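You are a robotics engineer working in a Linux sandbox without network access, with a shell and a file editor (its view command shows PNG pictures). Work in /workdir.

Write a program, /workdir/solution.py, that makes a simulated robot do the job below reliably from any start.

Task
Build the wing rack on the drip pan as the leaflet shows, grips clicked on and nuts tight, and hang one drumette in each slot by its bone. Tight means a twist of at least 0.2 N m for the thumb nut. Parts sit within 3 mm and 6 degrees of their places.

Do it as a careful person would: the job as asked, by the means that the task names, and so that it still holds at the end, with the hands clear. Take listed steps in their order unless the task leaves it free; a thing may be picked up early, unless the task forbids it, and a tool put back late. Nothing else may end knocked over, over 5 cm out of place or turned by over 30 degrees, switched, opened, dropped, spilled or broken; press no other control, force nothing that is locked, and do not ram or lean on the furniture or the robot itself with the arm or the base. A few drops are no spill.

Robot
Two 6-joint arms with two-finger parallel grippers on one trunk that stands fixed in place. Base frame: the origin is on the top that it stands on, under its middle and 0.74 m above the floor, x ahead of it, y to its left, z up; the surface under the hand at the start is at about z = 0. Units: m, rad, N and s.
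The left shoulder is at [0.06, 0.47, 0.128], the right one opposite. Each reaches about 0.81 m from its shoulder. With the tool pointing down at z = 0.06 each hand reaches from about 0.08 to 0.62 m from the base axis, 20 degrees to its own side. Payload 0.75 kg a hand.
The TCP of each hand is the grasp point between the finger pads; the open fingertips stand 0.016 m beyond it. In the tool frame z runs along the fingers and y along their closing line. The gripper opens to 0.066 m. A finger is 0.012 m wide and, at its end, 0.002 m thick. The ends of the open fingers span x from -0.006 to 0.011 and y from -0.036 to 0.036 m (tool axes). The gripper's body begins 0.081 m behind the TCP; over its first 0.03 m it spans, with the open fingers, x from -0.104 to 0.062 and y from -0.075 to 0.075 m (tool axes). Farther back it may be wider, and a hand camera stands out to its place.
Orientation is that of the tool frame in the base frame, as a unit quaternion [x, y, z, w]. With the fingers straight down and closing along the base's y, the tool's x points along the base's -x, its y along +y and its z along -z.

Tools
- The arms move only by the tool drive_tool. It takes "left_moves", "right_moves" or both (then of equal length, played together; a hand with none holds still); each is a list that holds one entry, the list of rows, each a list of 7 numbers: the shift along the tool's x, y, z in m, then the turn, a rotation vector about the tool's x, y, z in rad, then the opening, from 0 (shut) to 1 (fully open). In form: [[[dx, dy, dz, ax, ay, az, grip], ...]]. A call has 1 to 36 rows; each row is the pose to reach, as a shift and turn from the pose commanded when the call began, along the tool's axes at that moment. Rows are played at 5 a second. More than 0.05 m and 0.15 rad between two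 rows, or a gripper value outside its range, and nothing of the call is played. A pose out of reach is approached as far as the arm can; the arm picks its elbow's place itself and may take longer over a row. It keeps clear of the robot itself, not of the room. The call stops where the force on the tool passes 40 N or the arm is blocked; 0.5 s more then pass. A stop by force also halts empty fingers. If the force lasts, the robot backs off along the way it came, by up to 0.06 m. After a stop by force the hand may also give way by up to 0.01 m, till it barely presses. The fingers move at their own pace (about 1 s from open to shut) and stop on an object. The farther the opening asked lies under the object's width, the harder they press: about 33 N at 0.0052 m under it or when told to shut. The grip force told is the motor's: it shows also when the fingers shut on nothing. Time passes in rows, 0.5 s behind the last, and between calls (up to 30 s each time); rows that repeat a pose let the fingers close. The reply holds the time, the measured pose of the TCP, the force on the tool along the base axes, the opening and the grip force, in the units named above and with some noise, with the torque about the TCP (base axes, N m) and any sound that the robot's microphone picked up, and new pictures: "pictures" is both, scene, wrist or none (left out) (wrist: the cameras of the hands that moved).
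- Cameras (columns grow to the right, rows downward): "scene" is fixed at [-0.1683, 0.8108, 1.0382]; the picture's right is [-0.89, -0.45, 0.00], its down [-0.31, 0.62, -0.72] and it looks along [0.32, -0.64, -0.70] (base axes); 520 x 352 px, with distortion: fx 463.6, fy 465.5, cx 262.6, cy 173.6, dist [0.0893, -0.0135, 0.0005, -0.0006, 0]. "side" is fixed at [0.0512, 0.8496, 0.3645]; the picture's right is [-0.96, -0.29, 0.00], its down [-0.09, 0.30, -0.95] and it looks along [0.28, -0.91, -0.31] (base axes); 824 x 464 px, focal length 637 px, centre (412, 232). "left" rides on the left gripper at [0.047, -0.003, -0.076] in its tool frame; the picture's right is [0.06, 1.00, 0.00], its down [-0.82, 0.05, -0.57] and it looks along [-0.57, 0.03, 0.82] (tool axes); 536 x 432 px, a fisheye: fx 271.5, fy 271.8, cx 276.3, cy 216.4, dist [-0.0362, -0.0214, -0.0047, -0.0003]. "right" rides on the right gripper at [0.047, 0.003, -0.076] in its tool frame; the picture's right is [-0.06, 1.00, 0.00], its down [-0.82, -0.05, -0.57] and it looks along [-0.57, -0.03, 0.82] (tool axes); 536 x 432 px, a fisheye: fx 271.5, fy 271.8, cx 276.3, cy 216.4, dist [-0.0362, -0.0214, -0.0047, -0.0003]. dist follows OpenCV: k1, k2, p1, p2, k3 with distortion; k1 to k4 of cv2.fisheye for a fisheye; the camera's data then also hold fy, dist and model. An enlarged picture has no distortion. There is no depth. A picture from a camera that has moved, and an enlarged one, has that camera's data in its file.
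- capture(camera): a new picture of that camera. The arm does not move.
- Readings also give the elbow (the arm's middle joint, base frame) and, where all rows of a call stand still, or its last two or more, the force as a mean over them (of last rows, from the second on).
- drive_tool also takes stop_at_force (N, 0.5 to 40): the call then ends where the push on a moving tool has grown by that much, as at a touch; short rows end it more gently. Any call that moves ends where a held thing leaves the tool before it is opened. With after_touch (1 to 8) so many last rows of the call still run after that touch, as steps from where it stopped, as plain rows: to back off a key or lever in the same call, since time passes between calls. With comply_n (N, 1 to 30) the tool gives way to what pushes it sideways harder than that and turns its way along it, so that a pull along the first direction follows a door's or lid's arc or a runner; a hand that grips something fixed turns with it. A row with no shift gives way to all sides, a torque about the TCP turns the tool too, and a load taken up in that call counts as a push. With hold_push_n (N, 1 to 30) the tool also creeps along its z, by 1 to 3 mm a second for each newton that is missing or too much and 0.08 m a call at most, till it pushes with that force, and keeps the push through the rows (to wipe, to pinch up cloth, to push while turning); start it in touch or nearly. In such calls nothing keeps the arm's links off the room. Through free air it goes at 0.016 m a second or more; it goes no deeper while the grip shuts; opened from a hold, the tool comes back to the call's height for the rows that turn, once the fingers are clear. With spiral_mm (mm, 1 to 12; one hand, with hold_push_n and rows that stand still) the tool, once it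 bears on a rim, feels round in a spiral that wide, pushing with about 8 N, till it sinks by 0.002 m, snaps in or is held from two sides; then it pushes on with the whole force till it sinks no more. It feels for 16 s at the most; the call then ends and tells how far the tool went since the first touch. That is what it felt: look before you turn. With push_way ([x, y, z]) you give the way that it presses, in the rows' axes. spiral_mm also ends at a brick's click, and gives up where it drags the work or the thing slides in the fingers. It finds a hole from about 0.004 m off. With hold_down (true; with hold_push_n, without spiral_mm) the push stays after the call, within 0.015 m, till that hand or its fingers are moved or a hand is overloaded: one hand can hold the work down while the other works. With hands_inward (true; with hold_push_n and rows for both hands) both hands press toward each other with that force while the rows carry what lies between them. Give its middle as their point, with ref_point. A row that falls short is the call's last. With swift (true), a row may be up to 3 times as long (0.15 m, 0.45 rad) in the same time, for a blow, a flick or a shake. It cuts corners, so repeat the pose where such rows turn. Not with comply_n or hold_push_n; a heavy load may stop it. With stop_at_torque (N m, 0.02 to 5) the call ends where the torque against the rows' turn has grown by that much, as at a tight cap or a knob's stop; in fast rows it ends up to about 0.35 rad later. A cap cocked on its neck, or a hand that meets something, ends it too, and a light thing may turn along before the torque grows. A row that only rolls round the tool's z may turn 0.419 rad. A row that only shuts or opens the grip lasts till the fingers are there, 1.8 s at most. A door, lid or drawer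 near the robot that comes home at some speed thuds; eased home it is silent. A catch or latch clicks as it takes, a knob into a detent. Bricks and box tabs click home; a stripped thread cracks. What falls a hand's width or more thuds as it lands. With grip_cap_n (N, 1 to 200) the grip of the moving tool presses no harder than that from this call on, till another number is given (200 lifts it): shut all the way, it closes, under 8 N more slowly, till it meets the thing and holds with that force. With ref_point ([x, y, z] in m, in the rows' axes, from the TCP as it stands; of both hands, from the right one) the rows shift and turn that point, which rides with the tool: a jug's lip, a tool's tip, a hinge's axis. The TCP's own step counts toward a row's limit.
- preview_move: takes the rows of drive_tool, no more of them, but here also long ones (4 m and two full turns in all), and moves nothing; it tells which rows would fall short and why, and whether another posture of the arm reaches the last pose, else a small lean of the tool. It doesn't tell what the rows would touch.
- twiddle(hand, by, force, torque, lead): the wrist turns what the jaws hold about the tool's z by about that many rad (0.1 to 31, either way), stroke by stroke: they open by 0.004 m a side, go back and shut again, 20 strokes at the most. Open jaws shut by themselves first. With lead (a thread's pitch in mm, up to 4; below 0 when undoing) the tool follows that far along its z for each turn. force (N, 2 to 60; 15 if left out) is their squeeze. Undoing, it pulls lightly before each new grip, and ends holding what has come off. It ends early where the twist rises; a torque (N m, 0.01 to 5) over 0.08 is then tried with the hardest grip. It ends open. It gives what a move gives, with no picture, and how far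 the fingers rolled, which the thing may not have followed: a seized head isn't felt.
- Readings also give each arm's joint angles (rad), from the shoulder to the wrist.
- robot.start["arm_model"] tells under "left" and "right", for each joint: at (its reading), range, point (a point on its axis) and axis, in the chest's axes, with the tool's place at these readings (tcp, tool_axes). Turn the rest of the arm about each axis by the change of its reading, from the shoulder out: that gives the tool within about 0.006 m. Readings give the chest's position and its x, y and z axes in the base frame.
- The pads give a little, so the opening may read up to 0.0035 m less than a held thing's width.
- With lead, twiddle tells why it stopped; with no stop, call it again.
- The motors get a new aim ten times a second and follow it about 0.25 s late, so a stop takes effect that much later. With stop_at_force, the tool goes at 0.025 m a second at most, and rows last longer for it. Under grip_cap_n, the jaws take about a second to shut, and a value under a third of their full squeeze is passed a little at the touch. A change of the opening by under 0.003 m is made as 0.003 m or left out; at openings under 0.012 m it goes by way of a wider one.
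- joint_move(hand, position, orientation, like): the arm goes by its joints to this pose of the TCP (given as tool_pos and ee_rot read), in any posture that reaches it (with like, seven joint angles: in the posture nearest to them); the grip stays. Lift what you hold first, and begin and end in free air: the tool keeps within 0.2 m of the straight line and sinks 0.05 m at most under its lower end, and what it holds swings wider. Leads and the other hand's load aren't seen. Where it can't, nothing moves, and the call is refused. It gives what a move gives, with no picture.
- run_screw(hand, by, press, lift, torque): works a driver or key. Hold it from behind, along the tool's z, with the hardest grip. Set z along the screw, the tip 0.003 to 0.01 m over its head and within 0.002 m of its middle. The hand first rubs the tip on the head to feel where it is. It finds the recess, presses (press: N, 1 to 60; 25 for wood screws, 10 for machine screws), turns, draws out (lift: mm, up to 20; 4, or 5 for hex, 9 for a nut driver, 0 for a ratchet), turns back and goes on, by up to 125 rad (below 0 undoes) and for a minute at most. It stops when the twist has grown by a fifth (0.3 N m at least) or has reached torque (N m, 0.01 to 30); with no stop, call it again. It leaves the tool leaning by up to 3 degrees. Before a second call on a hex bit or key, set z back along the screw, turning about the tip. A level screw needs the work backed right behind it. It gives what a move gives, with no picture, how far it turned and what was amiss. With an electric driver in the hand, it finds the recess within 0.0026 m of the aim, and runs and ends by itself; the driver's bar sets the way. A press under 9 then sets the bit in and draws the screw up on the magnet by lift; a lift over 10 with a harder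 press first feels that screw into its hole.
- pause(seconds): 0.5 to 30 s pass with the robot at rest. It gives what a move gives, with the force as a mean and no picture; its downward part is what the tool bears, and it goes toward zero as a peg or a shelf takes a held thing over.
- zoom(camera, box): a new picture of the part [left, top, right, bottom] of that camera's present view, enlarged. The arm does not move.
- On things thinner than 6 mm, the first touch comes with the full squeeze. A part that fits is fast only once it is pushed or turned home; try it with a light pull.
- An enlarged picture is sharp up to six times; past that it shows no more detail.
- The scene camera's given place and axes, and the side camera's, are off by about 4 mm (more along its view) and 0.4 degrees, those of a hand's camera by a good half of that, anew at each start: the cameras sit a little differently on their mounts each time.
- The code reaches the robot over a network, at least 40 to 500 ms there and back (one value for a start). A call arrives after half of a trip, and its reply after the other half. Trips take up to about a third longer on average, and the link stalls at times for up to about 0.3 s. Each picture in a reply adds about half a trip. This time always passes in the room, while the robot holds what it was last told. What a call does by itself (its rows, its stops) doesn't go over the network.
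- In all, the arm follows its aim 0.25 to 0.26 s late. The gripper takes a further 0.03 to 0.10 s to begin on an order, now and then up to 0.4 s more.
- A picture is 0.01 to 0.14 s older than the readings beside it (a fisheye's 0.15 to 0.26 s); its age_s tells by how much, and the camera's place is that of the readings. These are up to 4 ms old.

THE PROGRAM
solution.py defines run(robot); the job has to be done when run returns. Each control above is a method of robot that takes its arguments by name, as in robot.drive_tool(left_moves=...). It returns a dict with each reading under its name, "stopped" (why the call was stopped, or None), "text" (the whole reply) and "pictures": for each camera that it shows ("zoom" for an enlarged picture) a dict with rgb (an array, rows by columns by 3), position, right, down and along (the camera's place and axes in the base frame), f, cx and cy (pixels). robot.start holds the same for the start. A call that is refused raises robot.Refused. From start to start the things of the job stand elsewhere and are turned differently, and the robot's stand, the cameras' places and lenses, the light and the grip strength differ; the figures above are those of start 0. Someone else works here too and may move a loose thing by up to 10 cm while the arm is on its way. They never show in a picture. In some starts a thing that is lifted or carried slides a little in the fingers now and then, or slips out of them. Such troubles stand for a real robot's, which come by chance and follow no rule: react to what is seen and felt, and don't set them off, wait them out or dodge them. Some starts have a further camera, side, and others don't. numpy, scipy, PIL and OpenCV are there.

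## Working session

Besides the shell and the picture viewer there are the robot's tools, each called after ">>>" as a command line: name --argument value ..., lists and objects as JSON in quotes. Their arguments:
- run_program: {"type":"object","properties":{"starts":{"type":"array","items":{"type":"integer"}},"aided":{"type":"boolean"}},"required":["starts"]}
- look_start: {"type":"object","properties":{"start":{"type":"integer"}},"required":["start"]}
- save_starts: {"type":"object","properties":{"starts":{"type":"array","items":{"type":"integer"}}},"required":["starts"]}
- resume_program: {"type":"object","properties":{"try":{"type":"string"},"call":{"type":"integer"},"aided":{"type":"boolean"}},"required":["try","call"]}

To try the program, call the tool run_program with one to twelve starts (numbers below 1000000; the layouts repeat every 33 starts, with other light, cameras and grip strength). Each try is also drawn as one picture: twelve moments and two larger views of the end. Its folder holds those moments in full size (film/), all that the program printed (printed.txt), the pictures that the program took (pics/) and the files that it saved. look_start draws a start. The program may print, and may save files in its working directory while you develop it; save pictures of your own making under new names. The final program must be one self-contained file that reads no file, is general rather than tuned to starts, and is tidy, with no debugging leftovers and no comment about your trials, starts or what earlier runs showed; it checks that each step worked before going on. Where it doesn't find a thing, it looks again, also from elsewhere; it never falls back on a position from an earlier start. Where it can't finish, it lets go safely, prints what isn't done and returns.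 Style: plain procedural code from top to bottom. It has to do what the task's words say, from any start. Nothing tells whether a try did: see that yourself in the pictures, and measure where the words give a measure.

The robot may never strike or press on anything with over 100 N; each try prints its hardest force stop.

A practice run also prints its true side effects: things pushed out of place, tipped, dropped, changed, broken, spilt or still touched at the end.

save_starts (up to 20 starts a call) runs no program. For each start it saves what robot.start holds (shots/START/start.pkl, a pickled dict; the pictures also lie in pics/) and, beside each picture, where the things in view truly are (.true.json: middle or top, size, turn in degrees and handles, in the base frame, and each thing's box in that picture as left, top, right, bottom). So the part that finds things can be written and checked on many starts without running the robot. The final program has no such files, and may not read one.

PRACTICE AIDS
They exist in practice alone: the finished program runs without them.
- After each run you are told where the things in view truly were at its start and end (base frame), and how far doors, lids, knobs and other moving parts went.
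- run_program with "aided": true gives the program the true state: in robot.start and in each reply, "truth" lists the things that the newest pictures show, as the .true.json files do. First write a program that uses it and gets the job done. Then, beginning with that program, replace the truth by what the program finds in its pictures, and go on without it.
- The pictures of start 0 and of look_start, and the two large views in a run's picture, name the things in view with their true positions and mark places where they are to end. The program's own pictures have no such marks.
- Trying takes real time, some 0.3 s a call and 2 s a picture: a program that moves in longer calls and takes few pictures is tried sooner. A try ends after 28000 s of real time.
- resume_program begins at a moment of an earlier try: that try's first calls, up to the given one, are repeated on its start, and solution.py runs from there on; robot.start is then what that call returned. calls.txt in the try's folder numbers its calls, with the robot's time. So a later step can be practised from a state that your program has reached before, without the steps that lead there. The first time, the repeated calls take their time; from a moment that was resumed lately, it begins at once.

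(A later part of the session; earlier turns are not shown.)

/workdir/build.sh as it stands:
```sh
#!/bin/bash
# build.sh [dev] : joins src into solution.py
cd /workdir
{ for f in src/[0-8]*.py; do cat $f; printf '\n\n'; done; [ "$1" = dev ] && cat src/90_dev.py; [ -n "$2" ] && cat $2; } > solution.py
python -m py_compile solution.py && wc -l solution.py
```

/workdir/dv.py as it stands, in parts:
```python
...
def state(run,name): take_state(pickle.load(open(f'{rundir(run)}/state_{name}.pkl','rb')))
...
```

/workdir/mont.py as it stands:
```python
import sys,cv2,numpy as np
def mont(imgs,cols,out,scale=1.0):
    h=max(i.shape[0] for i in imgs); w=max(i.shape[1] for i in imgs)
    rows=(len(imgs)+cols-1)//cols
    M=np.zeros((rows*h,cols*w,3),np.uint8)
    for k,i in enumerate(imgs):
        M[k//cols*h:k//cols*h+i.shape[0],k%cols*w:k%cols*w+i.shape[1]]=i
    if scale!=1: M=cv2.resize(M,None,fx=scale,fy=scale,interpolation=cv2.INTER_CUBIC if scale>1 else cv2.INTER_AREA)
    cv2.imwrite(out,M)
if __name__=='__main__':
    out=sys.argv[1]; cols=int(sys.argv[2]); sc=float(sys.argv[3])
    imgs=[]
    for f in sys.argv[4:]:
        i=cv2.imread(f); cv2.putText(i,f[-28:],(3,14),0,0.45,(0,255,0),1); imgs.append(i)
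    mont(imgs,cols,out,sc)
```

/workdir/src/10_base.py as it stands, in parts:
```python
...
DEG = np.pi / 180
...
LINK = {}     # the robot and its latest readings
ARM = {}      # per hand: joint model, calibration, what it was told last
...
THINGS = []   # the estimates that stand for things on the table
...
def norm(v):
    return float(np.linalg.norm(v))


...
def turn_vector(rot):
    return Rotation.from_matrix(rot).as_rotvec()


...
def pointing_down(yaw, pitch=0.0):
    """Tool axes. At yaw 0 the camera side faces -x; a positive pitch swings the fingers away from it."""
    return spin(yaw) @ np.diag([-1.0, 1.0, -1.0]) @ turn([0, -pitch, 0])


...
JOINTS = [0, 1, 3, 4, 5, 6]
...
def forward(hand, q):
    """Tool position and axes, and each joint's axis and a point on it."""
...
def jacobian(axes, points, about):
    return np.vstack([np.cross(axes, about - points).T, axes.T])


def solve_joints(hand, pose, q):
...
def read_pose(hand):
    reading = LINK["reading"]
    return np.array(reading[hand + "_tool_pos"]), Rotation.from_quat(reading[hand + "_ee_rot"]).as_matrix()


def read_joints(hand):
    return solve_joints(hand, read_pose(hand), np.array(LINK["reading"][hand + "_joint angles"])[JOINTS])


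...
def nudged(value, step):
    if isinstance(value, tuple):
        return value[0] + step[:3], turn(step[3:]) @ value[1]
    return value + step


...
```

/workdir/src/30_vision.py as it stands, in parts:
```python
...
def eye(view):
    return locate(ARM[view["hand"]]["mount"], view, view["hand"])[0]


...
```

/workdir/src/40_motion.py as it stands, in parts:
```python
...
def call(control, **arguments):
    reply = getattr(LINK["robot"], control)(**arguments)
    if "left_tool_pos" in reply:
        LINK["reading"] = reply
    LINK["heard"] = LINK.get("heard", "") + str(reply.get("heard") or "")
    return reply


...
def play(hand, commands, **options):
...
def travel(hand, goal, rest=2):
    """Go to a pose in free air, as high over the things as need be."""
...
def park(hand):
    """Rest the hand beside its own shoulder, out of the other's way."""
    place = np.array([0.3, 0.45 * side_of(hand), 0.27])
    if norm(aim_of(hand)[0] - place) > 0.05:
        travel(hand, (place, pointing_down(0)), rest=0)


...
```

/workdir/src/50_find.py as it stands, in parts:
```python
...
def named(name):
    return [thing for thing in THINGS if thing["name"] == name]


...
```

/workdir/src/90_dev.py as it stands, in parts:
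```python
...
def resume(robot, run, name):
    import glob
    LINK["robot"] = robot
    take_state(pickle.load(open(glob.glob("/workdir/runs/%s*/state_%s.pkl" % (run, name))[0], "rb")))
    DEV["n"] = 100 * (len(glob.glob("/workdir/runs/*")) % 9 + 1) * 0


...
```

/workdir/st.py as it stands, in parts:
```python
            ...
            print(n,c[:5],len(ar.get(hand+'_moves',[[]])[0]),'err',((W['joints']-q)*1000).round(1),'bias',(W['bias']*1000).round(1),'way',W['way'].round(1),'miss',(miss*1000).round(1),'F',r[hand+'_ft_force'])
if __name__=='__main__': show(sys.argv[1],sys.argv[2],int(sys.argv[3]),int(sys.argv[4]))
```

View /workdir/v/a.png

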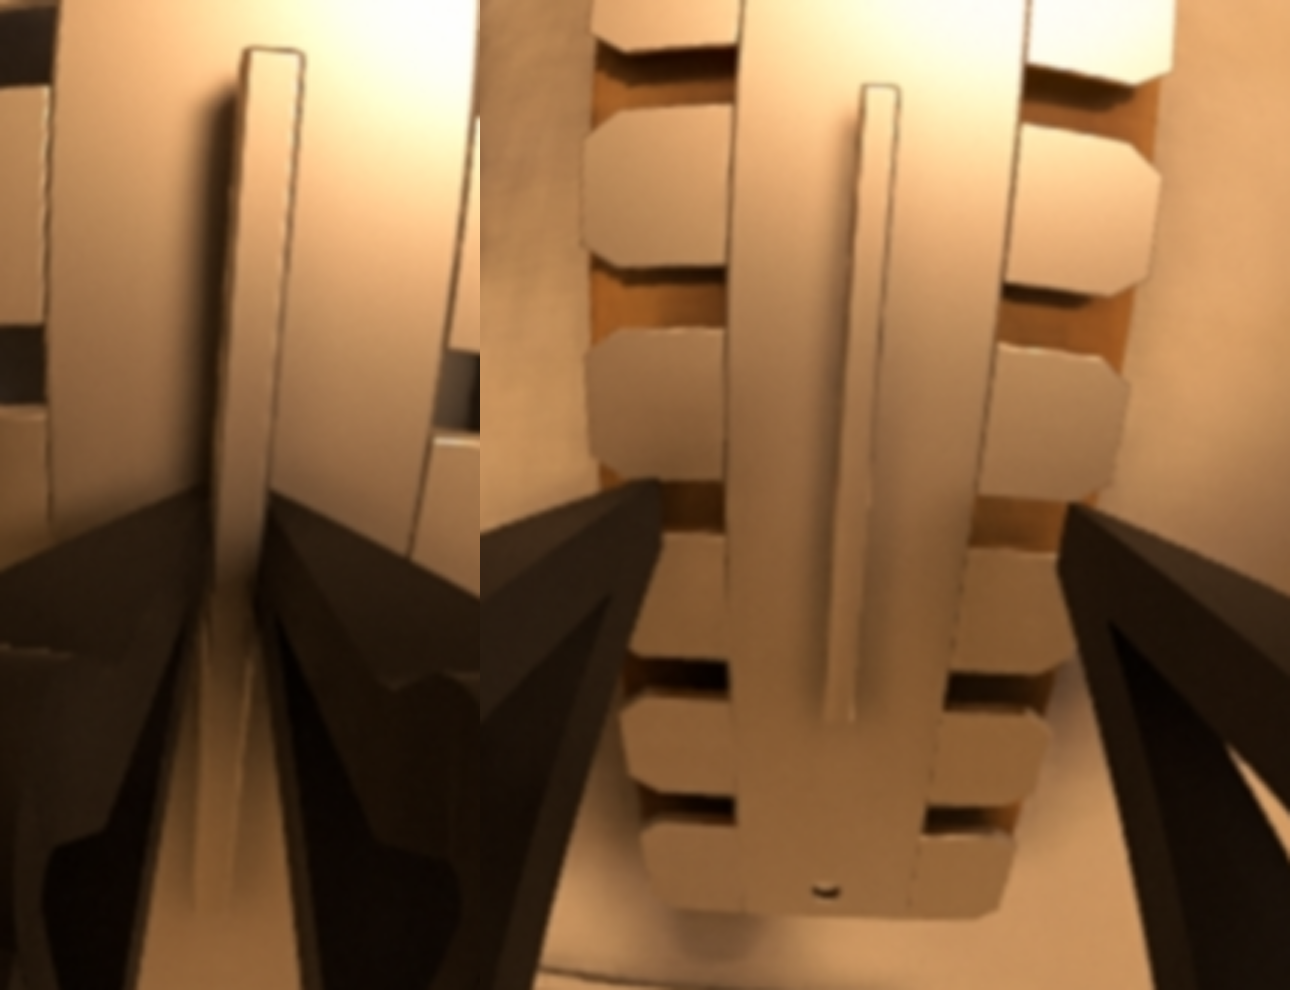

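```bash
cd /workdir && python - <<'E'
import pickle,numpy as np
np.set_printoptions(precision=1,suppress=True,linewidth=200)
L=pickle.load(open('runs/016_start0/sysid.pkl','rb'))
q0=L[5][1]; m0=L[5][2]
for k,(t,q,m,j,p,c) in enumerate(L[:64]):
    print(k,round(t,1),'cmd',(q-q0)*1000,'meas',(m-m0)*1000,'  e',(m-m0-q+q0)*1000, 'c',c*1000)
E
```

```text
0 213.1 cmd [0. 0. 0. 0. 0. 0.] meas [-1.2 -1.4  2.9  1.8 -0.5 -1.5]   e [-1.2 -1.4  2.9  1.8 -0.5 -1.5] c [302.7 -37.4 151.6]
1 214.1 cmd [0. 0. 0. 0. 0. 0.] meas [-1.  -0.8  1.7  1.8  0.2 -1.4]   e [-1.  -0.8  1.7  1.8  0.2 -1.4] c [302.7 -37.4 151.6]
2 215.2 cmd [0. 0. 0. 0. 0. 0.] meas [-1.1 -0.4  1.   1.9  0.4 -1.5]   e [-1.1 -0.4  1.   1.9  0.4 -1.5] c [302.7 -37.4 151.6]
3 216.2 cmd [0. 0. 0. 0. 0. 0.] meas [-0.9  0.2 -0.2  1.9  1.1 -1.4]   e [-0.9  0.2 -0.2  1.9  1.1 -1.4] c [302.7 -37.4 151.6]
4 217.2 cmd [0. 0. 0. 0. 0. 0.] meas [-0.1 -0.3  0.7 -0.  -0.5 -0. ]   e [-0.1 -0.3  0.7 -0.  -0.5 -0. ] c [302.7 -37.4 151.6]
5 218.3 cmd [0. 0. 0. 0. 0. 0.] meas [0. 0. 0. 0. 0. 0.]   e [0. 0. 0. 0. 0. 0.] c [302.7 -37.4 151.6]
6 219.3 cmd [0. 0. 0. 0. 3. 0.] meas [ 0.1  0.3 -0.5 -0.   0.2  0.1]   e [ 0.1  0.3 -0.5 -0.  -2.8  0.1] c [302.5 -37.9 151.5]
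7 220.4 cmd [0. 0. 0. 0. 6. 0.] meas [-0.5  0.6 -1.2  1.8  1.7 -1.1]   e [-0.5  0.6 -1.2  1.8 -4.3 -1.1] c [302.3 -38.4 151.4]
8 221.4 cmd [0. 0. 0. 0. 9. 0.] meas [-0.   0.7 -1.5  0.6  3.2 -2.7]   e [-0.   0.7 -1.5  0.6 -5.8 -2.7] c [302.  -39.  151.3]
9 222.4 cmd [ 0.  0.  0.  0. 12.  0.] meas [ 0.1  1.1 -1.7  0.6  3.1 -2.6]   e [ 0.1  1.1 -1.7  0.6 -8.9 -2.6] c [301.8 -39.5 151.2]
10 223.6 cmd [ 0.  0.  0.  0. 15.  0.] meas [-0.3  1.2 -1.8  4.  12.6 -6. ]   e [-0.3  1.2 -1.8  4.  -2.4 -6. ] c [301.5 -40.  151. ]
11 224.6 cmd [ 0.  0.  0.  0. 12.  0.] meas [ 0.3  0.4 -0.2  2.4 10.8 -6.8]   e [ 0.3  0.4 -0.2  2.4 -1.2 -6.8] c [301.8 -39.5 151.2]
12 225.6 cmd [0. 0. 0. 0. 9. 0.] meas [ 0.5  0.5 -0.5  1.7  8.2 -4.4]   e [ 0.5  0.5 -0.5  1.7 -0.8 -4.4] c [302.  -39.  151.3]
13 226.6 cmd [0. 0. 0. 0. 6. 0.] meas [ 0.8  1.5 -1.7  1.7  8.4 -4.1]   e [ 0.8  1.5 -1.7  1.7  2.4 -4.1] c [302.3 -38.4 151.4]
14 227.6 cmd [0. 0. 0. 0. 3. 0.] meas [ 1.   1.9 -2.6  0.6  3.2 -3.7]   e [ 1.   1.9 -2.6  0.6  0.2 -3.7] c [302.5 -37.9 151.5]
15 228.7 cmd [0. 0. 0. 0. 0. 0.] meas [ 1.1  2.2 -3.1  0.6  3.4 -3.6]   e [ 1.1  2.2 -3.1  0.6  3.4 -3.6] c [302.7 -37.4 151.6]
16 229.7 cmd [ 0.  0.  0.  0. -3.  0.] meas [ 0.7  1.4 -2.   1.9  1.5 -4.3]   e [ 0.7  1.4 -2.   1.9  4.5 -4.3] c [303.  -36.8 151.7]
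17 230.7 cmd [ 0.  0.  0.  0. -6.  0.] meas [ 1.4  1.9 -2.8  0.9 -3.7 -3. ]   e [ 1.4  1.9 -2.8  0.9  2.3 -3. ] c [303.2 -36.3 151.8]
18 231.8 cmd [ 0.  0.  0.  0. -9.  0.] meas [ 1.4  2.2 -3.6  0.9 -3.2 -3. ]   e [ 1.4  2.2 -3.6  0.9  5.8 -3. ] c [303.5 -35.7 151.9]
19 232.8 cmd [ 0.  0.  0.  0. -6.  0.] meas [ 1.5  2.4 -4.   1.1 -3.1 -5. ]   e [ 1.5  2.4 -4.   1.1  2.9 -5. ] c [303.2 -36.3 151.8]
20 233.9 cmd [ 0.  0.  0.  0. -3.  0.] meas [ 1.6  2.7 -4.5  1.1 -2.9 -4.9]   e [ 1.6  2.7 -4.5  1.1  0.1 -4.9] c [303.  -36.8 151.7]
21 234.9 cmd [0. 0. 0. 0. 0. 0.] meas [ 1.5  1.2 -1.9 -0.2 -2.4 -4.6]   e [ 1.5  1.2 -1.9 -0.2 -2.4 -4.6] c [302.7 -37.4 151.6]
22 235.9 cmd [0. 0. 0. 0. 3. 0.] meas [ 1.5  1.3 -1.6 -0.2 -2.7 -4.6]   e [ 1.5  1.3 -1.6 -0.2 -5.7 -4.6] c [302.5 -37.9 151.5]
23 237.0 cmd [0. 0. 0. 0. 3. 0.] meas [ 1.5  1.3 -1.6 -0.2 -2.7 -4.6]   e [ 1.5  1.3 -1.6 -0.2 -5.7 -4.6] c [302.5 -37.9 151.5]
24 238.0 cmd [0. 0. 0. 0. 3. 0.] meas [ 1.4  1.3 -1.3 -0.  -3.1 -6.7]   e [ 1.4  1.3 -1.3 -0.  -6.1 -6.7] c [302.5 -37.9 151.5]
25 239.0 cmd [0. 0. 0. 3. 3. 0.] meas [ 1.7  2.3 -2.5 -0.1 -2.9 -6.4]   e [ 1.7  2.3 -2.5 -3.1 -5.9 -6.4] c [302.  -37.6 151.4]
26 240.1 cmd [0. 0. 0. 6. 3. 0.] meas [ 1.8  2.7 -3.   2.7 -3.2 -5. ]   e [ 1.8  2.7 -3.  -3.3 -6.2 -5. ] c [301.5 -37.4 151.3]
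27 241.1 cmd [0. 0. 0. 9. 3. 0.] meas [ 2.1  2.9 -3.   2.6 -3.4 -4.7]   e [ 2.1  2.9 -3.  -6.4 -6.4 -4.7] c [301.  -37.2 151.3]
28 242.1 cmd [ 0.  0.  0. 12.  3.  0.] meas [ 1.2  2.5 -2.1 12.7  3.5 -4.1]   e [ 1.2  2.5 -2.1  0.7  0.5 -4.1] c [300.5 -36.9 151.2]
29 243.1 cmd [ 0.  0.  0. 15.  3.  0.] meas [ 1.5  2.6 -2.4 12.6  3.6 -3.8]   e [ 1.5  2.6 -2.4 -2.4  0.6 -3.8] c [300.  -36.7 151.2]
30 244.2 cmd [ 0.  0.  0. 12.  3.  0.] meas [ 1.5  2.6 -2.4 12.6  3.6 -3.8]   e [ 1.5  2.6 -2.4  0.6  0.6 -3.8] c [300.5 -36.9 151.2]
31 245.2 cmd [0. 0. 0. 9. 3. 0.] meas [ 1.5  2.6 -2.4 12.6  3.6 -3.8]   e [ 1.5  2.6 -2.4  3.6  0.6 -3.8] c [301.  -37.2 151.3]
32 246.2 cmd [0. 0. 0. 6. 3. 0.] meas [ 1.5  2.7 -2.1  6.6  1.1 -6.4]   e [ 1.5  2.7 -2.1  0.6 -1.9 -6.4] c [301.5 -37.4 151.3]
33 247.3 cmd [0. 0. 0. 3. 3. 0.] meas [ 1.6  3.  -2.6  6.5  1.2 -6.4]   e [ 1.6  3.  -2.6  3.5 -1.8 -6.4] c [302.  -37.6 151.4]
34 248.3 cmd [0. 0. 0. 0. 3. 0.] meas [ 1.7  3.3 -2.5 -1.3 -2.3 -6.1]   e [ 1.7  3.3 -2.5 -1.3 -5.3 -6.1] c [302.5 -37.9 151.5]
35 249.3 cmd [ 0.  0.  0. -3.  3.  0.] meas [ 1.7  3.4 -2.3 -1.4 -2.6 -6.1]   e [ 1.7  3.4 -2.3  1.6 -5.6 -6.1] c [303.  -38.1 151.6]
36 250.4 cmd [ 0.  0.  0. -6.  3.  0.] meas [ 1.8  2.9 -1.6 -1.4 -2.8 -5.9]   e [ 1.8  2.9 -1.6  4.6 -5.8 -5.9] c [303.5 -38.4 151.6]
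37 251.4 cmd [ 0.  0.  0. -9.  3.  0.] meas [ 1.9  1.8 -0.2 -9.  -3.3 -3.8]   e [ 1.9  1.8 -0.2 -0.  -6.3 -3.8] c [304.  -38.6 151.7]
38 252.5 cmd [ 0.  0.  0. -6.  3.  0.] meas [ 1.9  1.8 -0.2 -9.  -3.3 -3.8]   e [ 1.9  1.8 -0.2 -3.  -6.3 -3.8] c [303.5 -38.4 151.6]
39 253.5 cmd [ 0.  0.  0. -3.  3.  0.] meas [ 1.9  1.4  0.6 -6.1 -4.1 -4.5]   e [ 1.9  1.4  0.6 -3.1 -7.1 -4.5] c [303.  -38.1 151.6]
40 254.5 cmd [0. 0. 0. 0. 3. 0.] meas [ 1.6  2.9 -2.2 -5.5 -0.2 -5.2]   e [ 1.6  2.9 -2.2 -5.5 -3.2 -5.2] c [302.5 -37.9 151.5]
41 255.6 cmd [0. 0. 0. 3. 3. 0.] meas [ 2.1  2.6 -0.9 -2.7 -1.6 -5.3]   e [ 2.1  2.6 -0.9 -5.7 -4.6 -5.3] c [302.  -37.6 151.4]
42 256.6 cmd [0. 0. 0. 3. 3. 0.] meas [ 2.1  2.6 -0.9 -2.7 -1.6 -5.3]   e [ 2.1  2.6 -0.9 -5.7 -4.6 -5.3] c [302.  -37.6 151.4]
43 257.7 cmd [0. 0. 0. 3. 3. 0.] meas [ 2.2  3.  -1.1 -2.7 -1.7 -5.2]   e [ 2.2  3.  -1.1 -5.7 -4.7 -5.2] c [302.  -37.6 151.4]
44 258.8 cmd [0. 0. 0. 3. 3. 4.] meas [ 1.7  3.5 -2.1  0.8  1.  -6.7]   e [  1.7   3.5  -2.1  -2.2  -2.  -10.7] c [302.  -37.6 151.4]
45 259.8 cmd [0. 0. 0. 3. 3. 8.] meas [ 1.4  3.1 -4.3  3.9  6.4 -1.9]   e [ 1.4  3.1 -4.3  0.9  3.4 -9.9] c [302.  -37.6 151.4]
46 260.8 cmd [ 0.  0.  0.  3.  3. 12.] meas [ 1.7  3.8 -5.4  3.7  6.9  0.3]   e [  1.7   3.8  -5.4   0.7   3.9 -11.7] c [302.  -37.6 151.4]
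47 261.9 cmd [ 0.  0.  0.  3.  3. 16.] meas [ 2.9  4.5 -6.5  0.   1.1 10.6]   e [ 2.9  4.5 -6.5 -3.  -1.9 -5.4] c [302.  -37.6 151.4]
48 262.9 cmd [ 0.  0.  0.  3.  3. 20.] meas [ 3.1  4.4 -6.1 -0.   0.7 10.9]   e [ 3.1  4.4 -6.1 -3.  -2.3 -9.1] c [302.  -37.6 151.4]
49 263.9 cmd [ 0.  0.  0.  3.  3. 16.] meas [ 3.   4.2 -5.3 -0.   0.2 10.9]   e [ 3.   4.2 -5.3 -3.  -2.8 -5.1] c [302.  -37.6 151.4]
50 265.0 cmd [ 0.  0.  0.  3.  3. 12.] meas [ 3.2  4.1 -4.8 -0.1 -0.1 11.1]   e [ 3.2  4.1 -4.8 -3.1 -3.1 -0.9] c [302.  -37.6 151.4]
51 266.0 cmd [0. 0. 0. 3. 3. 8.] meas [ 3.   4.4 -5.3  0.7  2.7  8.5]   e [ 3.   4.4 -5.3 -2.3 -0.3  0.5] c [302.  -37.6 151.4]
52 267.0 cmd [0. 0. 0. 3. 3. 4.] meas [ 3.2  4.2 -5.1  0.6  2.6  8.7]   e [ 3.2  4.2 -5.1 -2.4 -0.4  4.7] c [302.  -37.6 151.4]
53 268.0 cmd [0. 0. 0. 3. 3. 0.] meas [ 3.2  4.3 -4.8  0.6  2.3  8.8]   e [ 3.2  4.3 -4.8 -2.4 -0.7  8.8] c [302.  -37.6 151.4]
54 269.1 cmd [ 0.  0.  0.  3.  3. -4.] meas [ 2.3  4.1 -3.9  2.3  3.6 -4.8]   e [ 2.3  4.1 -3.9 -0.7  0.6 -0.8] c [302.  -37.6 151.4]
55 270.1 cmd [ 0.  0.  0.  3.  3. -8.] meas [ 2.4  4.4 -4.6  2.3  4.1 -4.7]   e [ 2.4  4.4 -4.6 -0.7  1.1  3.3] c [302.  -37.6 151.4]
56 271.2 cmd [  0.   0.   0.   3.   3. -12.] meas [  2.9   5.5  -5.7   2.3  -2.2 -16.1]   e [ 2.9  5.5 -5.7 -0.7 -5.2 -4.1] c [302.  -37.6 151.4]
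57 272.3 cmd [ 0.  0.  0.  3.  3. -8.] meas [  3.2   4.4  -3.8   1.   -1.3 -15.4]   e [ 3.2  4.4 -3.8 -2.  -4.3 -7.4] c [302.  -37.6 151.4]
58 273.3 cmd [ 0.  0.  0.  3.  3. -4.] meas [  3.    3.9  -2.9   3.8  -2.2 -14.3]   e [  3.    3.9  -2.9   0.8  -5.2 -10.3] c [302.  -37.6 151.4]
59 274.3 cmd [0. 0. 0. 3. 3. 0.] meas [  2.8   4.2  -2.9   3.8  -2.4 -14.5]   e [  2.8   4.2  -2.9   0.8  -5.4 -14.5] c [302.  -37.6 151.4]
60 275.4 cmd [0. 0. 0. 3. 3. 4.] meas [  2.8   4.2  -2.9   3.8  -2.4 -14.5]   e [  2.8   4.2  -2.9   0.8  -5.4 -18.5] c [302.  -37.6 151.4]
61 276.4 cmd [0. 0. 0. 3. 3. 4.] meas [  2.8   4.2  -2.9   3.8  -2.4 -14.5]   e [  2.8   4.2  -2.9   0.8  -5.4 -18.5] c [302.  -37.6 151.4]
62 277.4 cmd [0. 0. 0. 3. 3. 4.] meas [  2.8   4.2  -2.6   3.8  -2.7 -14.4]   e [  2.8   4.2  -2.6   0.8  -5.7 -18.4] c [302.  -37.6 151.4]
63 278.4 cmd [2. 0. 0. 3. 3. 4.] meas [ 3.   4.5 -3.1  3.2 -2.1 -7.8]   e [  1.    4.5  -3.1   0.2  -5.1 -11.8] c [301.1 -37.2 151.4]
```

```bash
cd /workdir && python - <<'E'
import pickle,numpy as np
np.set_printoptions(precision=0,suppress=True,linewidth=200)
L=pickle.load(open('runs/016_start0/sysid.pkl','rb'))
q0=L[5][1]; j0=L[5][3]
print((L[5][1]-L[5][3])*1000)
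rows=["%3d c %s m %s"%(k,' '.join('%3d'%round(x) for x in (q-q0)*1000),' '.join('%3d'%round(x) for x in (j-j0)*1000)) for k,(t,q,m,j,p,c) in enumerate(L)]
n=(len(rows)+1)//2
for a,b in zip(rows[:n],rows[n:]+['']): print(a,'  |',b)
E
```

```text
[  5. -11. -14.  -3.  -1.  -2.]
  0 c   0   0   0   0   0   0 m   0  -2   3   0   0   2   |  60 c   0   0   0   3   3   4 m   4   3  -4   2  -1 -12
  1 c   0   0   0   0   0   0 m   0  -2   2   0   0   2   |  61 c   0   0   0   3   3   4 m   4   3  -4   2  -1 -12
  2 c   0   0   0   0   0   0 m   0  -2   2   0   0   2   |  62 c   0   0   0   3   3   4 m   4   3  -4   2  -1 -12
  3 c   0   0   0   0   0   0 m   0   0   2   0   0   2   |  63 c   2   0   0   3   3   4 m   4   5  -4   2   0  -8
  4 c   0   0   0   0   0   0 m   0   0   0   0   0   2   |  64 c   4   0   0   3   3   4 m   4   5  -4   2  -1  -7
  5 c   0   0   0   0   0   0 m   0   0   0   0   0   0   |  65 c   6   0   0   3   3   4 m   6   5  -4   2   0  -1
  6 c   0   0   0   0   3   0 m   0   0   0   0   0   0   |  66 c   8   0   0   3   3   4 m   9   5  -4   2   0   0
  7 c   0   0   0   0   6   0 m   0   0   0   0   2   0   |  67 c  10   0   0   3   3   4 m  13   5  -4   2   0   4
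  8 c   0   0   0   0   9   0 m   0   0   0   0   4   0   |  68 c   8   0   0   3   3   4 m  13   5  -4   2   0   4
  9 c   0   0   0   0  12   0 m   0   0   0   0   4   0   |  69 c   6   0   0   3   3   4 m  13   5  -4   2   0   4
 10 c   0   0   0   0  15   0 m   0   0   0   2  13  -3   |  70 c   4   0   0   3   3   4 m  13   5  -4   2   0   4
 11 c   0   0   0   0  12   0 m   0   0   0   0  13  -3   |  71 c   2   0   0   3   3   4 m  13   5  -4   2   0   4
 12 c   0   0   0   0   9   0 m   2   0   0   0   9  -3   |  72 c   0   0   0   3   3   4 m   9   5  -4   2   0   2
 13 c   0   0   0   0   6   0 m   2   0  -2   0   9  -3   |  73 c  -2   0   0   3   3   4 m   7   5  -4   2   0  -1
 14 c   0   0   0   0   3   0 m   2   0  -2   0   2  -3   |  74 c  -4   0   0   3   3   4 m   6   5  -4   0   4  -1
 15 c   0   0   0   0   0   0 m   2   2  -2   0   2  -3   |  75 c  -6   0   0   3   3   4 m   4   5  -4   0   0  -1
 16 c   0   0   0   0  -3   0 m   2   2  -2   0   2  -3   |  76 c  -4   0   0   3   3   4 m   4   5  -4   0  -1  -1
 17 c   0   0   0   0  -6   0 m   2   2  -2   0  -3  -3   |  77 c  -2   0   0   3   3   4 m   4   5  -4   0  -1   0
 18 c   0   0   0   0  -9   0 m   2   2  -4   0  -3  -3   |  78 c   0   0   0   3   3   4 m   4   5  -4   0   0   4
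 19 c   0   0   0   0  -6   0 m   2   2  -4   0  -3  -3   |  79 c   2   0   0   3   3   4 m   4   5  -4   0   4   4
 20 c   0   0   0   0  -3   0 m   2   2  -4   0  -3  -5   |  80 c   2   0   0   3   3   4 m   4   5  -4   0   0   4
 21 c   0   0   0   0   0   0 m   2   2  -4  -1   0  -5   |  81 c   2   0   0   3   3   4 m   4   5  -4   0   0   4
 22 c   0   0   0   0   3   0 m   2   2  -4  -1   0  -3   |  82 c   2   4   0   3   3   4 m   4   5  -4   0   2   4
 23 c   0   0   0   0   3   0 m   2   2  -4  -1   0  -3   |  83 c   2   8   0   3   3   4 m   6   5  -4   0   0   4
 24 c   0   0   0   0   3   0 m   2   2  -4  -1   0  -3   |  84 c   2  12   0   3   3   4 m   6   9  -4   2   2   2
 25 c   0   0   0   3   3   0 m   2   2  -4  -1  -1  -3   |  85 c   2  16   0   3   3   4 m   6  10  -4   2  -3   2
 26 c   0   0   0   6   3   0 m   2   2  -4   2  -3  -3   |  86 c   2  20   0   3   3   4 m   6  15  -4  -1   0   2
 27 c   0   0   0   9   3   0 m   2   2  -4   2  -3  -3   |  87 c   2  16   0   3   3   4 m   6  15  -4  -1   4   2
 28 c   0   0   0  12   3   0 m   2   2  -4  11   4  -3   |  88 c   2  12   0   3   3   4 m   6  15  -4  -1  -3   4
 29 c   0   0   0  15   3   0 m   2   3  -4  11   4  -3   |  89 c   2   8   0   3   3   4 m   6  15  -4  -1   0   2
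 30 c   0   0   0  12   3   0 m   2   3  -4  11   4  -3   |  90 c   2   4   0   3   3   4 m   6  15  -4  -1   2   4
 31 c   0   0   0   9   3   0 m   2   3  -4  11   4  -3   |  91 c   2   0   0   3   3   4 m   6  15  -4  -1   6   4
 32 c   0   0   0   6   3   0 m   2   3  -4   4   4  -3   |  92 c   2  -4   0   3   3   4 m   6  15  -4  -1   4   4
 33 c   0   0   0   3   3   0 m   2   3  -4   4   2  -3   |  93 c   2  -8   0   3   3   4 m   6  14  -4  -1   4   4
 34 c   0   0   0   0   3   0 m   2   3  -4  -3   0  -3   |  94 c   2 -12   0   3   3   4 m   6  14  -4  -1   7   4
 35 c   0   0   0  -3   3   0 m   2   3  -2  -3   0  -3   |  95 c   2  -8   0   3   3   4 m   6  14  -5  -1   4   4
 36 c   0   0   0  -6   3   0 m   2   3  -2  -3   0  -3   |  96 c   2  -4   0   3   3   4 m   6  12  -4  -1   0   4
 37 c   0   0   0  -9   3   0 m   2   3  -2 -10  -1  -3   |  97 c   2   0   0   3   3   4 m   6  12  -4  -1  -1   4
 38 c   0   0   0  -6   3   0 m   2   3  -2 -10  -1  -3   |  98 c   2   4   0   3   3   4 m   6  12  -4   2   4   4
 39 c   0   0   0  -3   3   0 m   2   3  -2  -7  -1  -3   |  99 c   2   4   0   3   3   4 m   6  12  -4   2   6   4
 40 c   0   0   0   0   3   0 m   4   3  -2  -7   0  -3   | 100 c   2   4   0   3   3   4 m   6  12  -5   2   6   4
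 41 c   0   0   0   3   3   0 m   4   3  -2  -5   0  -3   | 101 c   2   4   4   3   3   4 m   6  12  -5   2   0   4
 42 c   0   0   0   3   3   0 m   4   3  -2  -5   0  -3   | 102 c   2   4   8   3   3   4 m   6  12   0   2  -1   4
 43 c   0   0   0   3   3   0 m   4   3  -2  -5   0  -3   | 103 c   2   4  12   3   3   4 m   6  12   3   0   0   4
 44 c   0   0   0   3   3   4 m   4   3  -2  -1   2  -3   | 104 c   2   4  16   3   3   4 m   6  12   9   0  -3   4
 45 c   0   0   0   3   3   8 m   4   3  -5   0   7   0   | 105 c   2   4  20   3   3   4 m   6  12  12  -1  -3   4
 46 c   0   0   0   3   3  12 m   4   3  -5   0   7   2   | 106 c   2   4  16   3   3   4 m   6  12  12  -1   0   4
 47 c   0   0   0   3   3  16 m   4   3  -5  -1   2  11   | 107 c   2   4  12   3   3   4 m   6  12  12  -1   7   4
 48 c   0   0   0   3   3  20 m   4   3  -5  -1   2  11   | 108 c   2   4   8   3   3   4 m   6  12  12  -1   0   4
 49 c   0   0   0   3   3  16 m   4   3  -5  -1   2  11   | 109 c   2   4   4   3   3   4 m   7  12  10  -1   4   4
 50 c   0   0   0   3   3  12 m   4   3  -5  -1   2  11   | 110 c   2   4   0   3   3   4 m   7  12   7  -1   0   6
 51 c   0   0   0   3   3   8 m   4   3  -5  -1   4  11   | 111 c   2   4  -4   3   3   4 m   7  10   2  -1   2   4
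 52 c   0   0   0   3   3   4 m   4   3  -5  -1   4  11   | 112 c   2   4  -8   3   3   4 m   7  10  -4  -1  -1   6
 53 c   0   0   0   3   3   0 m   4   3  -5  -1   4  11   | 113 c   2   4 -12   3   3   4 m   7  10  -7  -1   2   4
 54 c   0   0   0   3   3  -4 m   4   3  -5  -1   7  -1   | 114 c   2   4  -8   3   3   4 m   7  10  -7  -1  -3   6
 55 c   0   0   0   3   3  -8 m   4   3  -5  -1   7  -1   | 115 c   2   4  -4   3   3   4 m   7  10  -7   2  -1   6
 56 c   0   0   0   3   3 -12 m   4   3  -4   0  -3 -13   | 116 c   2   4   0   3   3   4 m   7  10  -7   2   2   6
 57 c   0   0   0   3   3  -8 m   4   3  -4  -1   0 -13   | 117 c   2   4   4   3   3   4 m   7  10  -5   0  -1   6
 58 c   0   0   0   3   3  -4 m   4   3  -4   2  -1 -12   | 118 c   2   4   4   3   3   4 m   7  10  -5   0  -1   6
 59 c   0   0   0   3   3   0 m   4   3  -4   2  -1 -12   | 119 c   2   4   4   3   3   4 m   7  10  -4   0  -1   6
```

```bash
cd /workdir && cat > x.py <<'E'
def _run(robot):
    resume(robot, "012", "end")
    for t in named("holder"): THINGS[:] = [o for o in THINGS if o is not t]
    park("left")
    hand = "right"; arm = ARM[hand]
    travel(hand, (np.array([0.3, -0.05, 0.16]), pointing_down(20 * DEG, 10 * DEG)))
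    q = solve_joints(hand, arm["command"], arm["joints"]); log = []
    def step(d, mode):
        nonlocal q
        q = q + np.array(d) * 1e-3
        pos, rot = forward(hand, q)[:2]
        if mode == "joint":
            call("joint_move", hand=hand, position=pos.tolist(), orientation=Rotation.from_matrix(rot).as_quat().tolist())
            arm["command"] = pos, rot
        elif mode == "long":
            last = arm["command"]
            play(hand, [nudged(last, np.r_[pos - last[0], turn_vector(rot @ last[1].T)] * k / 6) for k in range(1, 7)] + [(pos, rot)] * 2)
        else:
            play(hand, [(pos, rot)] * 2)
        log.append((mode, LINK["reading"]["time"], q.copy(), read_joints(hand), np.array(LINK["reading"][hand + "_joint angles"])[JOINTS], read_pose(hand)[0], arm["command"][0]))
    E = np.eye(6)
    for mode in ("joint", "drive", "long"):
        step(np.zeros(6), mode)
        for j, s in ((1, 4), (4, 3), (5, 4)):
            for sign, n in ((1, 7), (-1, 7)):
                for _ in range(n): step(E[j] * s * sign, mode)
    pickle.dump(log, open("sysid.pkl", "wb"))
E
./build.sh dev x.py
```

```text
1871 solution.py
```

>>> resume_program --try "012_start0" --call 112

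```text
start 0: the program ran to its end; ended at 389 s after 131 calls; force stops 0; side effects: none; picture: runs/019_start0/film.png
truly, at the start (base frame, m): drip pan middle [0.373, -0.04, 0.019], turned -90.0 degrees; steam cup middle [0.094, -0.151, 0.014], turned -116.0 degrees; rack post middle [0.416, -0.235, 0.07], turned -93.0 degrees; rack post middle [0.504, -0.24, 0.07], turned -93.0 degrees; slotted rack plate middle [0.321, 0.145, 0.03], turned -90.0 degrees; glazed drumette middle [0.192, 0.358, 0.047], turned 104.0 degrees; glazed drumette middle [0.207, 0.298, 0.047], turned 171.0 degrees; glazed drumette middle [0.256, 0.374, 0.047], turned -122.0 degrees; glazed drumette middle [0.272, 0.314, 0.047], turned -55.0 degrees; glazed drumette middle [0.321, 0.391, 0.047], turned 12.0 degrees; glazed drumette middle [0.336, 0.331, 0.047], turned 79.0 degrees; glazed drumette middle [0.285, -0.425, 0.047], turned 144.0 degrees; glazed drumette middle [0.309, -0.482, 0.047], turned -149.0 degrees; glazed drumette middle [0.346, -0.4, 0.047], turned -82.0 degrees; glazed drumette middle [0.371, -0.456, 0.047], turned -15.0 degrees; glazed drumette middle [0.407, -0.373, 0.047], turned 52.0 degrees
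truly, at the end (base frame, m): drip pan middle [0.373, -0.04, 0.019], turned -90.0 degrees; steam cup middle [0.094, -0.151, 0.014], turned -116.0 degrees; rack post middle [0.416, -0.235, 0.07], turned -93.0 degrees; rack post middle [0.504, -0.24, 0.07], turned -93.0 degrees; slotted rack plate middle [0.321, 0.145, 0.03], turned -90.0 degrees; glazed drumette middle [0.192, 0.358, 0.047], turned 104.0 degrees; glazed drumette middle [0.207, 0.298, 0.047], turned 171.0 degrees; glazed drumette middle [0.256, 0.374, 0.047], turned -122.0 degrees; glazed drumette middle [0.272, 0.314, 0.047], turned -55.0 degrees; glazed drumette middle [0.321, 0.391, 0.047], turned 12.0 degrees; glazed drumette middle [0.336, 0.331, 0.047], turned 79.0 degrees; glazed drumette middle [0.285, -0.425, 0.047], turned 144.0 degrees; glazed drumette middle [0.309, -0.482, 0.047], turned -149.0 degrees; glazed drumette middle [0.346, -0.4, 0.047], turned -82.0 degrees; glazed drumette middle [0.371, -0.456, 0.047], turned -15.0 degrees; glazed drumette middle [0.407, -0.373, 0.047], turned 52.0 degrees
```

```bash
cd /workdir && python - <<'E'
import pickle,numpy as np
np.set_printoptions(precision=0,suppress=True,linewidth=200)
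L=pickle.load(open('runs/019_start0/sysid.pkl','rb'))
q0=L[0][2]; j0=L[0][4]; n=len(L)//3
for k in range(n):
    print('c',' '.join('%3d'%round(x) for x in (L[k][2]-q0)[[1,4,5]]*1000),' | '.join(' '.join('%3d'%round(x) for x in (L[k+m*n][4]-j0)*1000) for m in range(3)))
print([round((L[(m+1)*n-1][1]-L[m*n][1])/(n-1),2) for m in range(3)])
E
grep '\*' runs/019_start0/log.txt | head -3 | cut -c1-300
```

```text
c   0   0   0   0   0   0   0   0   0 |   4  14  -9   0  -3   7 |   4  15 -11   0   2   1
c   4   0   0   0   0  -2   0  -3   0 |   4  14  -9   0  -1   3 |   4  15 -11   2  -3  -2
c   8   0   0   0  10  -4   4   2  -4 |   4  14  -9   2  -3   0 |   4  15 -11   0   0  -2
c  12   0   0   0  10  -6   4  -3  -4 |   4  14  -9   0  -3  -2 |   4  15 -11   0  -3  -2
c  16   0   0   0  12  -6   4  -7  -4 |   4  14  -7   0  -7  -2 |   4  19  -9   2   0  -2
c  20   0   0   0  21  -6   0   4  -4 |   4  21  -6   2   2  -4 |   4  19  -9   2  -3  -2
c  24   0   0   2  21  -6   0  -1  -2 |   4  24  -7   0   4  -4 |   4  26  -9   0   2  -2
c  28   0   0   2  29  -6   2   2  -2 |   4  31  -7   0   2  -4 |   4  27  -9   0  -3  -2
c  24   0   0   2  31  -6   2   0  -2 |   4  31  -7   0   2  -4 |   4  27  -9   0   0  -2
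c  20   0   0   2  31  -6   2   2  -4 |   4  31  -7   0   2  -2 |   4  29  -9   0   0  -2
c  16   0   0   2  31  -7  -3   2  -2 |   4  31  -9   0   4  -2 |   4  27 -13   0   7  -2
c  12   0   0   2  31  -7  -3  -3  -2 |   4  31  -9   0  -1  -2 |   4  27 -13  -1   0  -2
c   8   0   0   2  29  -7  -3   2  -2 |   4  29  -9   0  -1  -2 |   4  27 -13  -1   4  -2
c   4   0   0   2  29  -7  -3   7  -2 |   4  29  -9   0   2  -2 |   4  27 -13  -1   2  -2
c   0   0   0   2  26  -7  -3   2  -2 |   4  26  -9   0   7  -2 |   4  24 -13  -1   0  -2
c   0   3   0   2  22  -9  -3   2  -2 |   4  26  -9   0   7  -2 |   4  22 -13  -1   4  -2
c   0   6   0   2  19  -9  -3   0  -2 |   4  22 -11   0   7  -2 |   4  22 -13  -1   4  -2
c   0   9   0   2  19  -9  -3   7  -2 |   4  22 -11   0   7  -2 |   4  21 -13  -1  11  -2
c   0  12   0   4  19  -9  -3   7  -2 |   4  22 -11   0  18  -2 |   6  19 -13  -1  11  -2
c   0  15   0   4  19  -9  -3  14  -2 |   4  22 -13   0  18  -2 |   6  19 -13  -1  18  -2
c   0  18   0   4  19  -9  -3  14  -2 |   4  21 -11   0  18  -2 |   6  19 -13   0  21  -2
c   0  21   0   4  19  -9  -1  18  -2 |   4  21 -11   0  21  -2 |   6  19 -14   0  21  -2
c   0  18   0   4  19  -9  -1  19  -2 |   4  21 -11   0  23  -2 |   6  17 -14  -1  23  -2
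c   0  15   0   4  19  -9  -1  19  -2 |   4  21 -13   0  21  -2 |   6  17 -14  -1  23  -2
c   0  12   0   4  17  -9  -3  16   0 |   4  21 -13   0  19  -2 |   6  17 -14  -1  11   0
c   0   9   0   4  17  -9  -3  11   0 |   4  21 -13   0  14  -2 |   6  17 -13  -1  11   0
c   0   6   0   4  17  -9  -3   9   0 |   4  19 -13   0  14  -2 |   6  15 -13  -1  14   0
c   0   3   0   4  17  -9  -3   4   0 |   4  19 -13   0   7  -2 |   6  15 -13  -1   2   0
c   0   0   0   4  17  -9  -3   4   0 |   4  19 -13   0   7  -2 |   6  15 -13  -1   0   0
c   0   0   4   4  17  -9  -3   4   0 |   4  19 -13   0   7  -2 |   6  15 -13  -1   0   0
c   0   0   8   4  17  -9  -3   4   0 |   4  19 -13   0  -1   1 |   6  15 -11  -1   0   0
c   0   0  12   4  17  -9   2   4   1 |   4  19 -13   0  -1   3 |   6  14 -11  -1  -1   5
c   0   0  16   4  17  -9   2   4   3 |   4  19 -13  -1   0  10 |   6  14 -11  -3   2  12
c   0   0  20   4  15  -9   2   4   3 |   4  17 -13  -1   4  10 |   6  14 -11  -3   2  12
c   0   0  24   4  15 -11   0  -5  19 |   4  17 -13   2   2  14 |   6  14 -11  -3   2  19
c   0   0  28   4  15  -9   0  -5  19 |   4  17 -13   4   2  14 |   6  14 -11  -3   2  19
c   0   0  24   4  15  -9   0  -5  19 |   4  17 -11   4   2  14 |   6  14 -11  -3   2  19
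c   0   0  20   4  15  -9   0  -3  19 |   4  17 -11   4   2  14 |   6  12 -11  -3   2  19
c   0   0  16   4  15  -9   0  -3  15 |   4  17 -11   4   6  14 |   6  12 -11  -5   0  19
c   0   0  12   4  15  -9   0  -3  15 |   4  17 -13   0   4  12 |   6  12  -9  -5  -3  19
c   0   0   8   4  15  -9   0  -3  14 |   4  15 -13   0   2  12 |   6  12  -9  -5  -1  17
c   0   0   4   4  15  -9   0  -3  10 |   4  15 -13   0   2  12 |   6  12  -9   2  -1   1
c   0   0   0   4  14  -9   0  -3   8 |   4  15 -11   0   2   1 |   6  12  -9   2  -1   1
[0.84, 1.03, 2.23]
```

```bash
cd /workdir && cat > t44.py <<'E'
from dv import *
state('019','end'); hand='right'
A=[(('drive',)+x) for x in pickle.load(open('runs/016_start0/sysid.pkl','rb'))]; B=pickle.load(open('runs/019_start0/sysid.pkl','rb'))
seqs=[]
for L in (A[5:],B):
    q0=L[0][2]; pos,rot,axes,points=forward(hand,q0); J=jacobian(axes,points,pos)
    seqs.append((J,[x[0] for x in L],np.array([x[2]-q0 for x in L]),np.array([x[4]-L[0][4] for x in L])))
def simulate(P,J,modes,Q):
    # P: n x 6 params  tp,tr,lam,w,gain,combined
    n=len(P); tp,tr,lam,w,gain=P.T[:5]
    W=np.c_[np.ones((n,3)),np.repeat(w[:,None],3,1)]
    JW=J[None]*W[:,:,None]
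    G=gain[:,None,None]*np.einsum('nji,njk->nik',JW,np.linalg.inv(JW@JW.transpose(0,2,1)+lam[:,None,None]**2*np.eye(6)))@JW
    q=np.zeros((n,6)); last=Q[0]; out=[]
    for m,c in zip(modes,Q):
        k={'joint':1,'drive':TICKS,'long':6*TICKS}[m]
        for s in range(1,k+1):
            t=last+(c-last)*s/k
            for it in range(12):
                e=(t-q)@J.T; a=np.linalg.norm(e[:,:3],axis=1); b=np.linalg.norm(e[:,3:],axis=1)
                go=(a>tp)|(b>tr)
                if not go.any(): break
                q[go]+=np.einsum('nij,nj->ni',G[go],(t-q)[go])
        last=c; out.append(q.copy())
    return np.array(out)
def cost(P):
    tot=0;parts=[]
    for J,modes,Q,M in seqs:
        S=simulate(P,J,modes,Q)[:,:,3:]; play=np.array([1.2,1.2,3])*1e-3
        x=S[0].copy(); X=[]
        for s in S: x=np.clip(x,s-play,s+play); X.append(x)
        R=M[:,None,3:]-np.array(X); R-=R.mean(0); parts.append(np.sqrt((R**2).mean(0))*1000)
    return np.hstack(parts)
if __name__=='__main__':
  rng=np.random.default_rng(1)
  for TICKS in (1,2):
    print('exact',cost(np.array([[1e-9,1e-9,1e-4,1,1.]])))
    P=np.exp(rng.uniform(np.log([2e-4,2e-3,0.005,0.05,0.4]),np.log([3e-3,3e-2,0.3,1,1]),(3000,5)))
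    for r in range(4):
        C=cost(P); s=(C*[1,1.5,.5,1,1.5,.5]).sum(1); o=np.argsort(s)[:60]
        best=P[o]; Cb=C[o]
        P=np.vstack([best,np.repeat(best,25,0)*np.exp(rng.normal(0,0.15,(1500,5)))]); P[:,4]=P[:,4].clip(0,1)
    for b,c in zip(best[:6],Cb): print(TICKS,b*[1000,1000,1,1,1],c)
E
time python t44.py
```

```text
exact [[1.71 2.7  4.07 1.89 3.28 3.02]]
1 [0.23 7.73 0.12 0.81 0.77] [1.6  2.62 3.21 1.89 3.24 2.44]
1 [0.25 6.36 0.03 0.14 0.8 ] [1.61 2.63 3.36 1.89 3.22 2.4 ]
1 [0.22 7.63 0.12 0.82 0.71] [1.59 2.6  3.2  1.89 3.26 2.59]
1 [0.2  7.96 0.13 0.68 0.79] [1.61 2.6  3.4  1.89 3.23 2.45]
1 [0.21 6.36 0.02 0.65 0.77] [1.61 2.63 3.4  1.89 3.22 2.39]
1 [0.26 6.39 0.03 0.79 0.78] [1.61 2.63 3.37 1.89 3.22 2.38]
exact [[1.71 2.7  4.07 1.89 3.28 3.02]]
2 [0.6  5.88 0.02 0.24 0.7 ] [1.52 2.64 3.52 1.89 3.25 2.28]
2 [0.52 6.3  0.02 0.23 0.65] [1.55 2.61 3.5  1.89 3.27 2.27]
2 [0.29 5.02 0.01 0.25 0.49] [1.56 2.61 3.56 1.89 3.24 2.33]
2 [0.3  5.03 0.01 0.24 0.48] [1.57 2.61 3.56 1.89 3.24 2.34]
2 [0.59 7.31 0.01 0.7  0.87] [1.51 2.61 3.51 1.89 3.26 2.43]
2 [0.31 4.91 0.02 0.3  0.45] [1.59 2.61 3.5  1.89 3.23 2.38]
real	0m5.125s
user	0m5.156s
sys	0m0.120s
```

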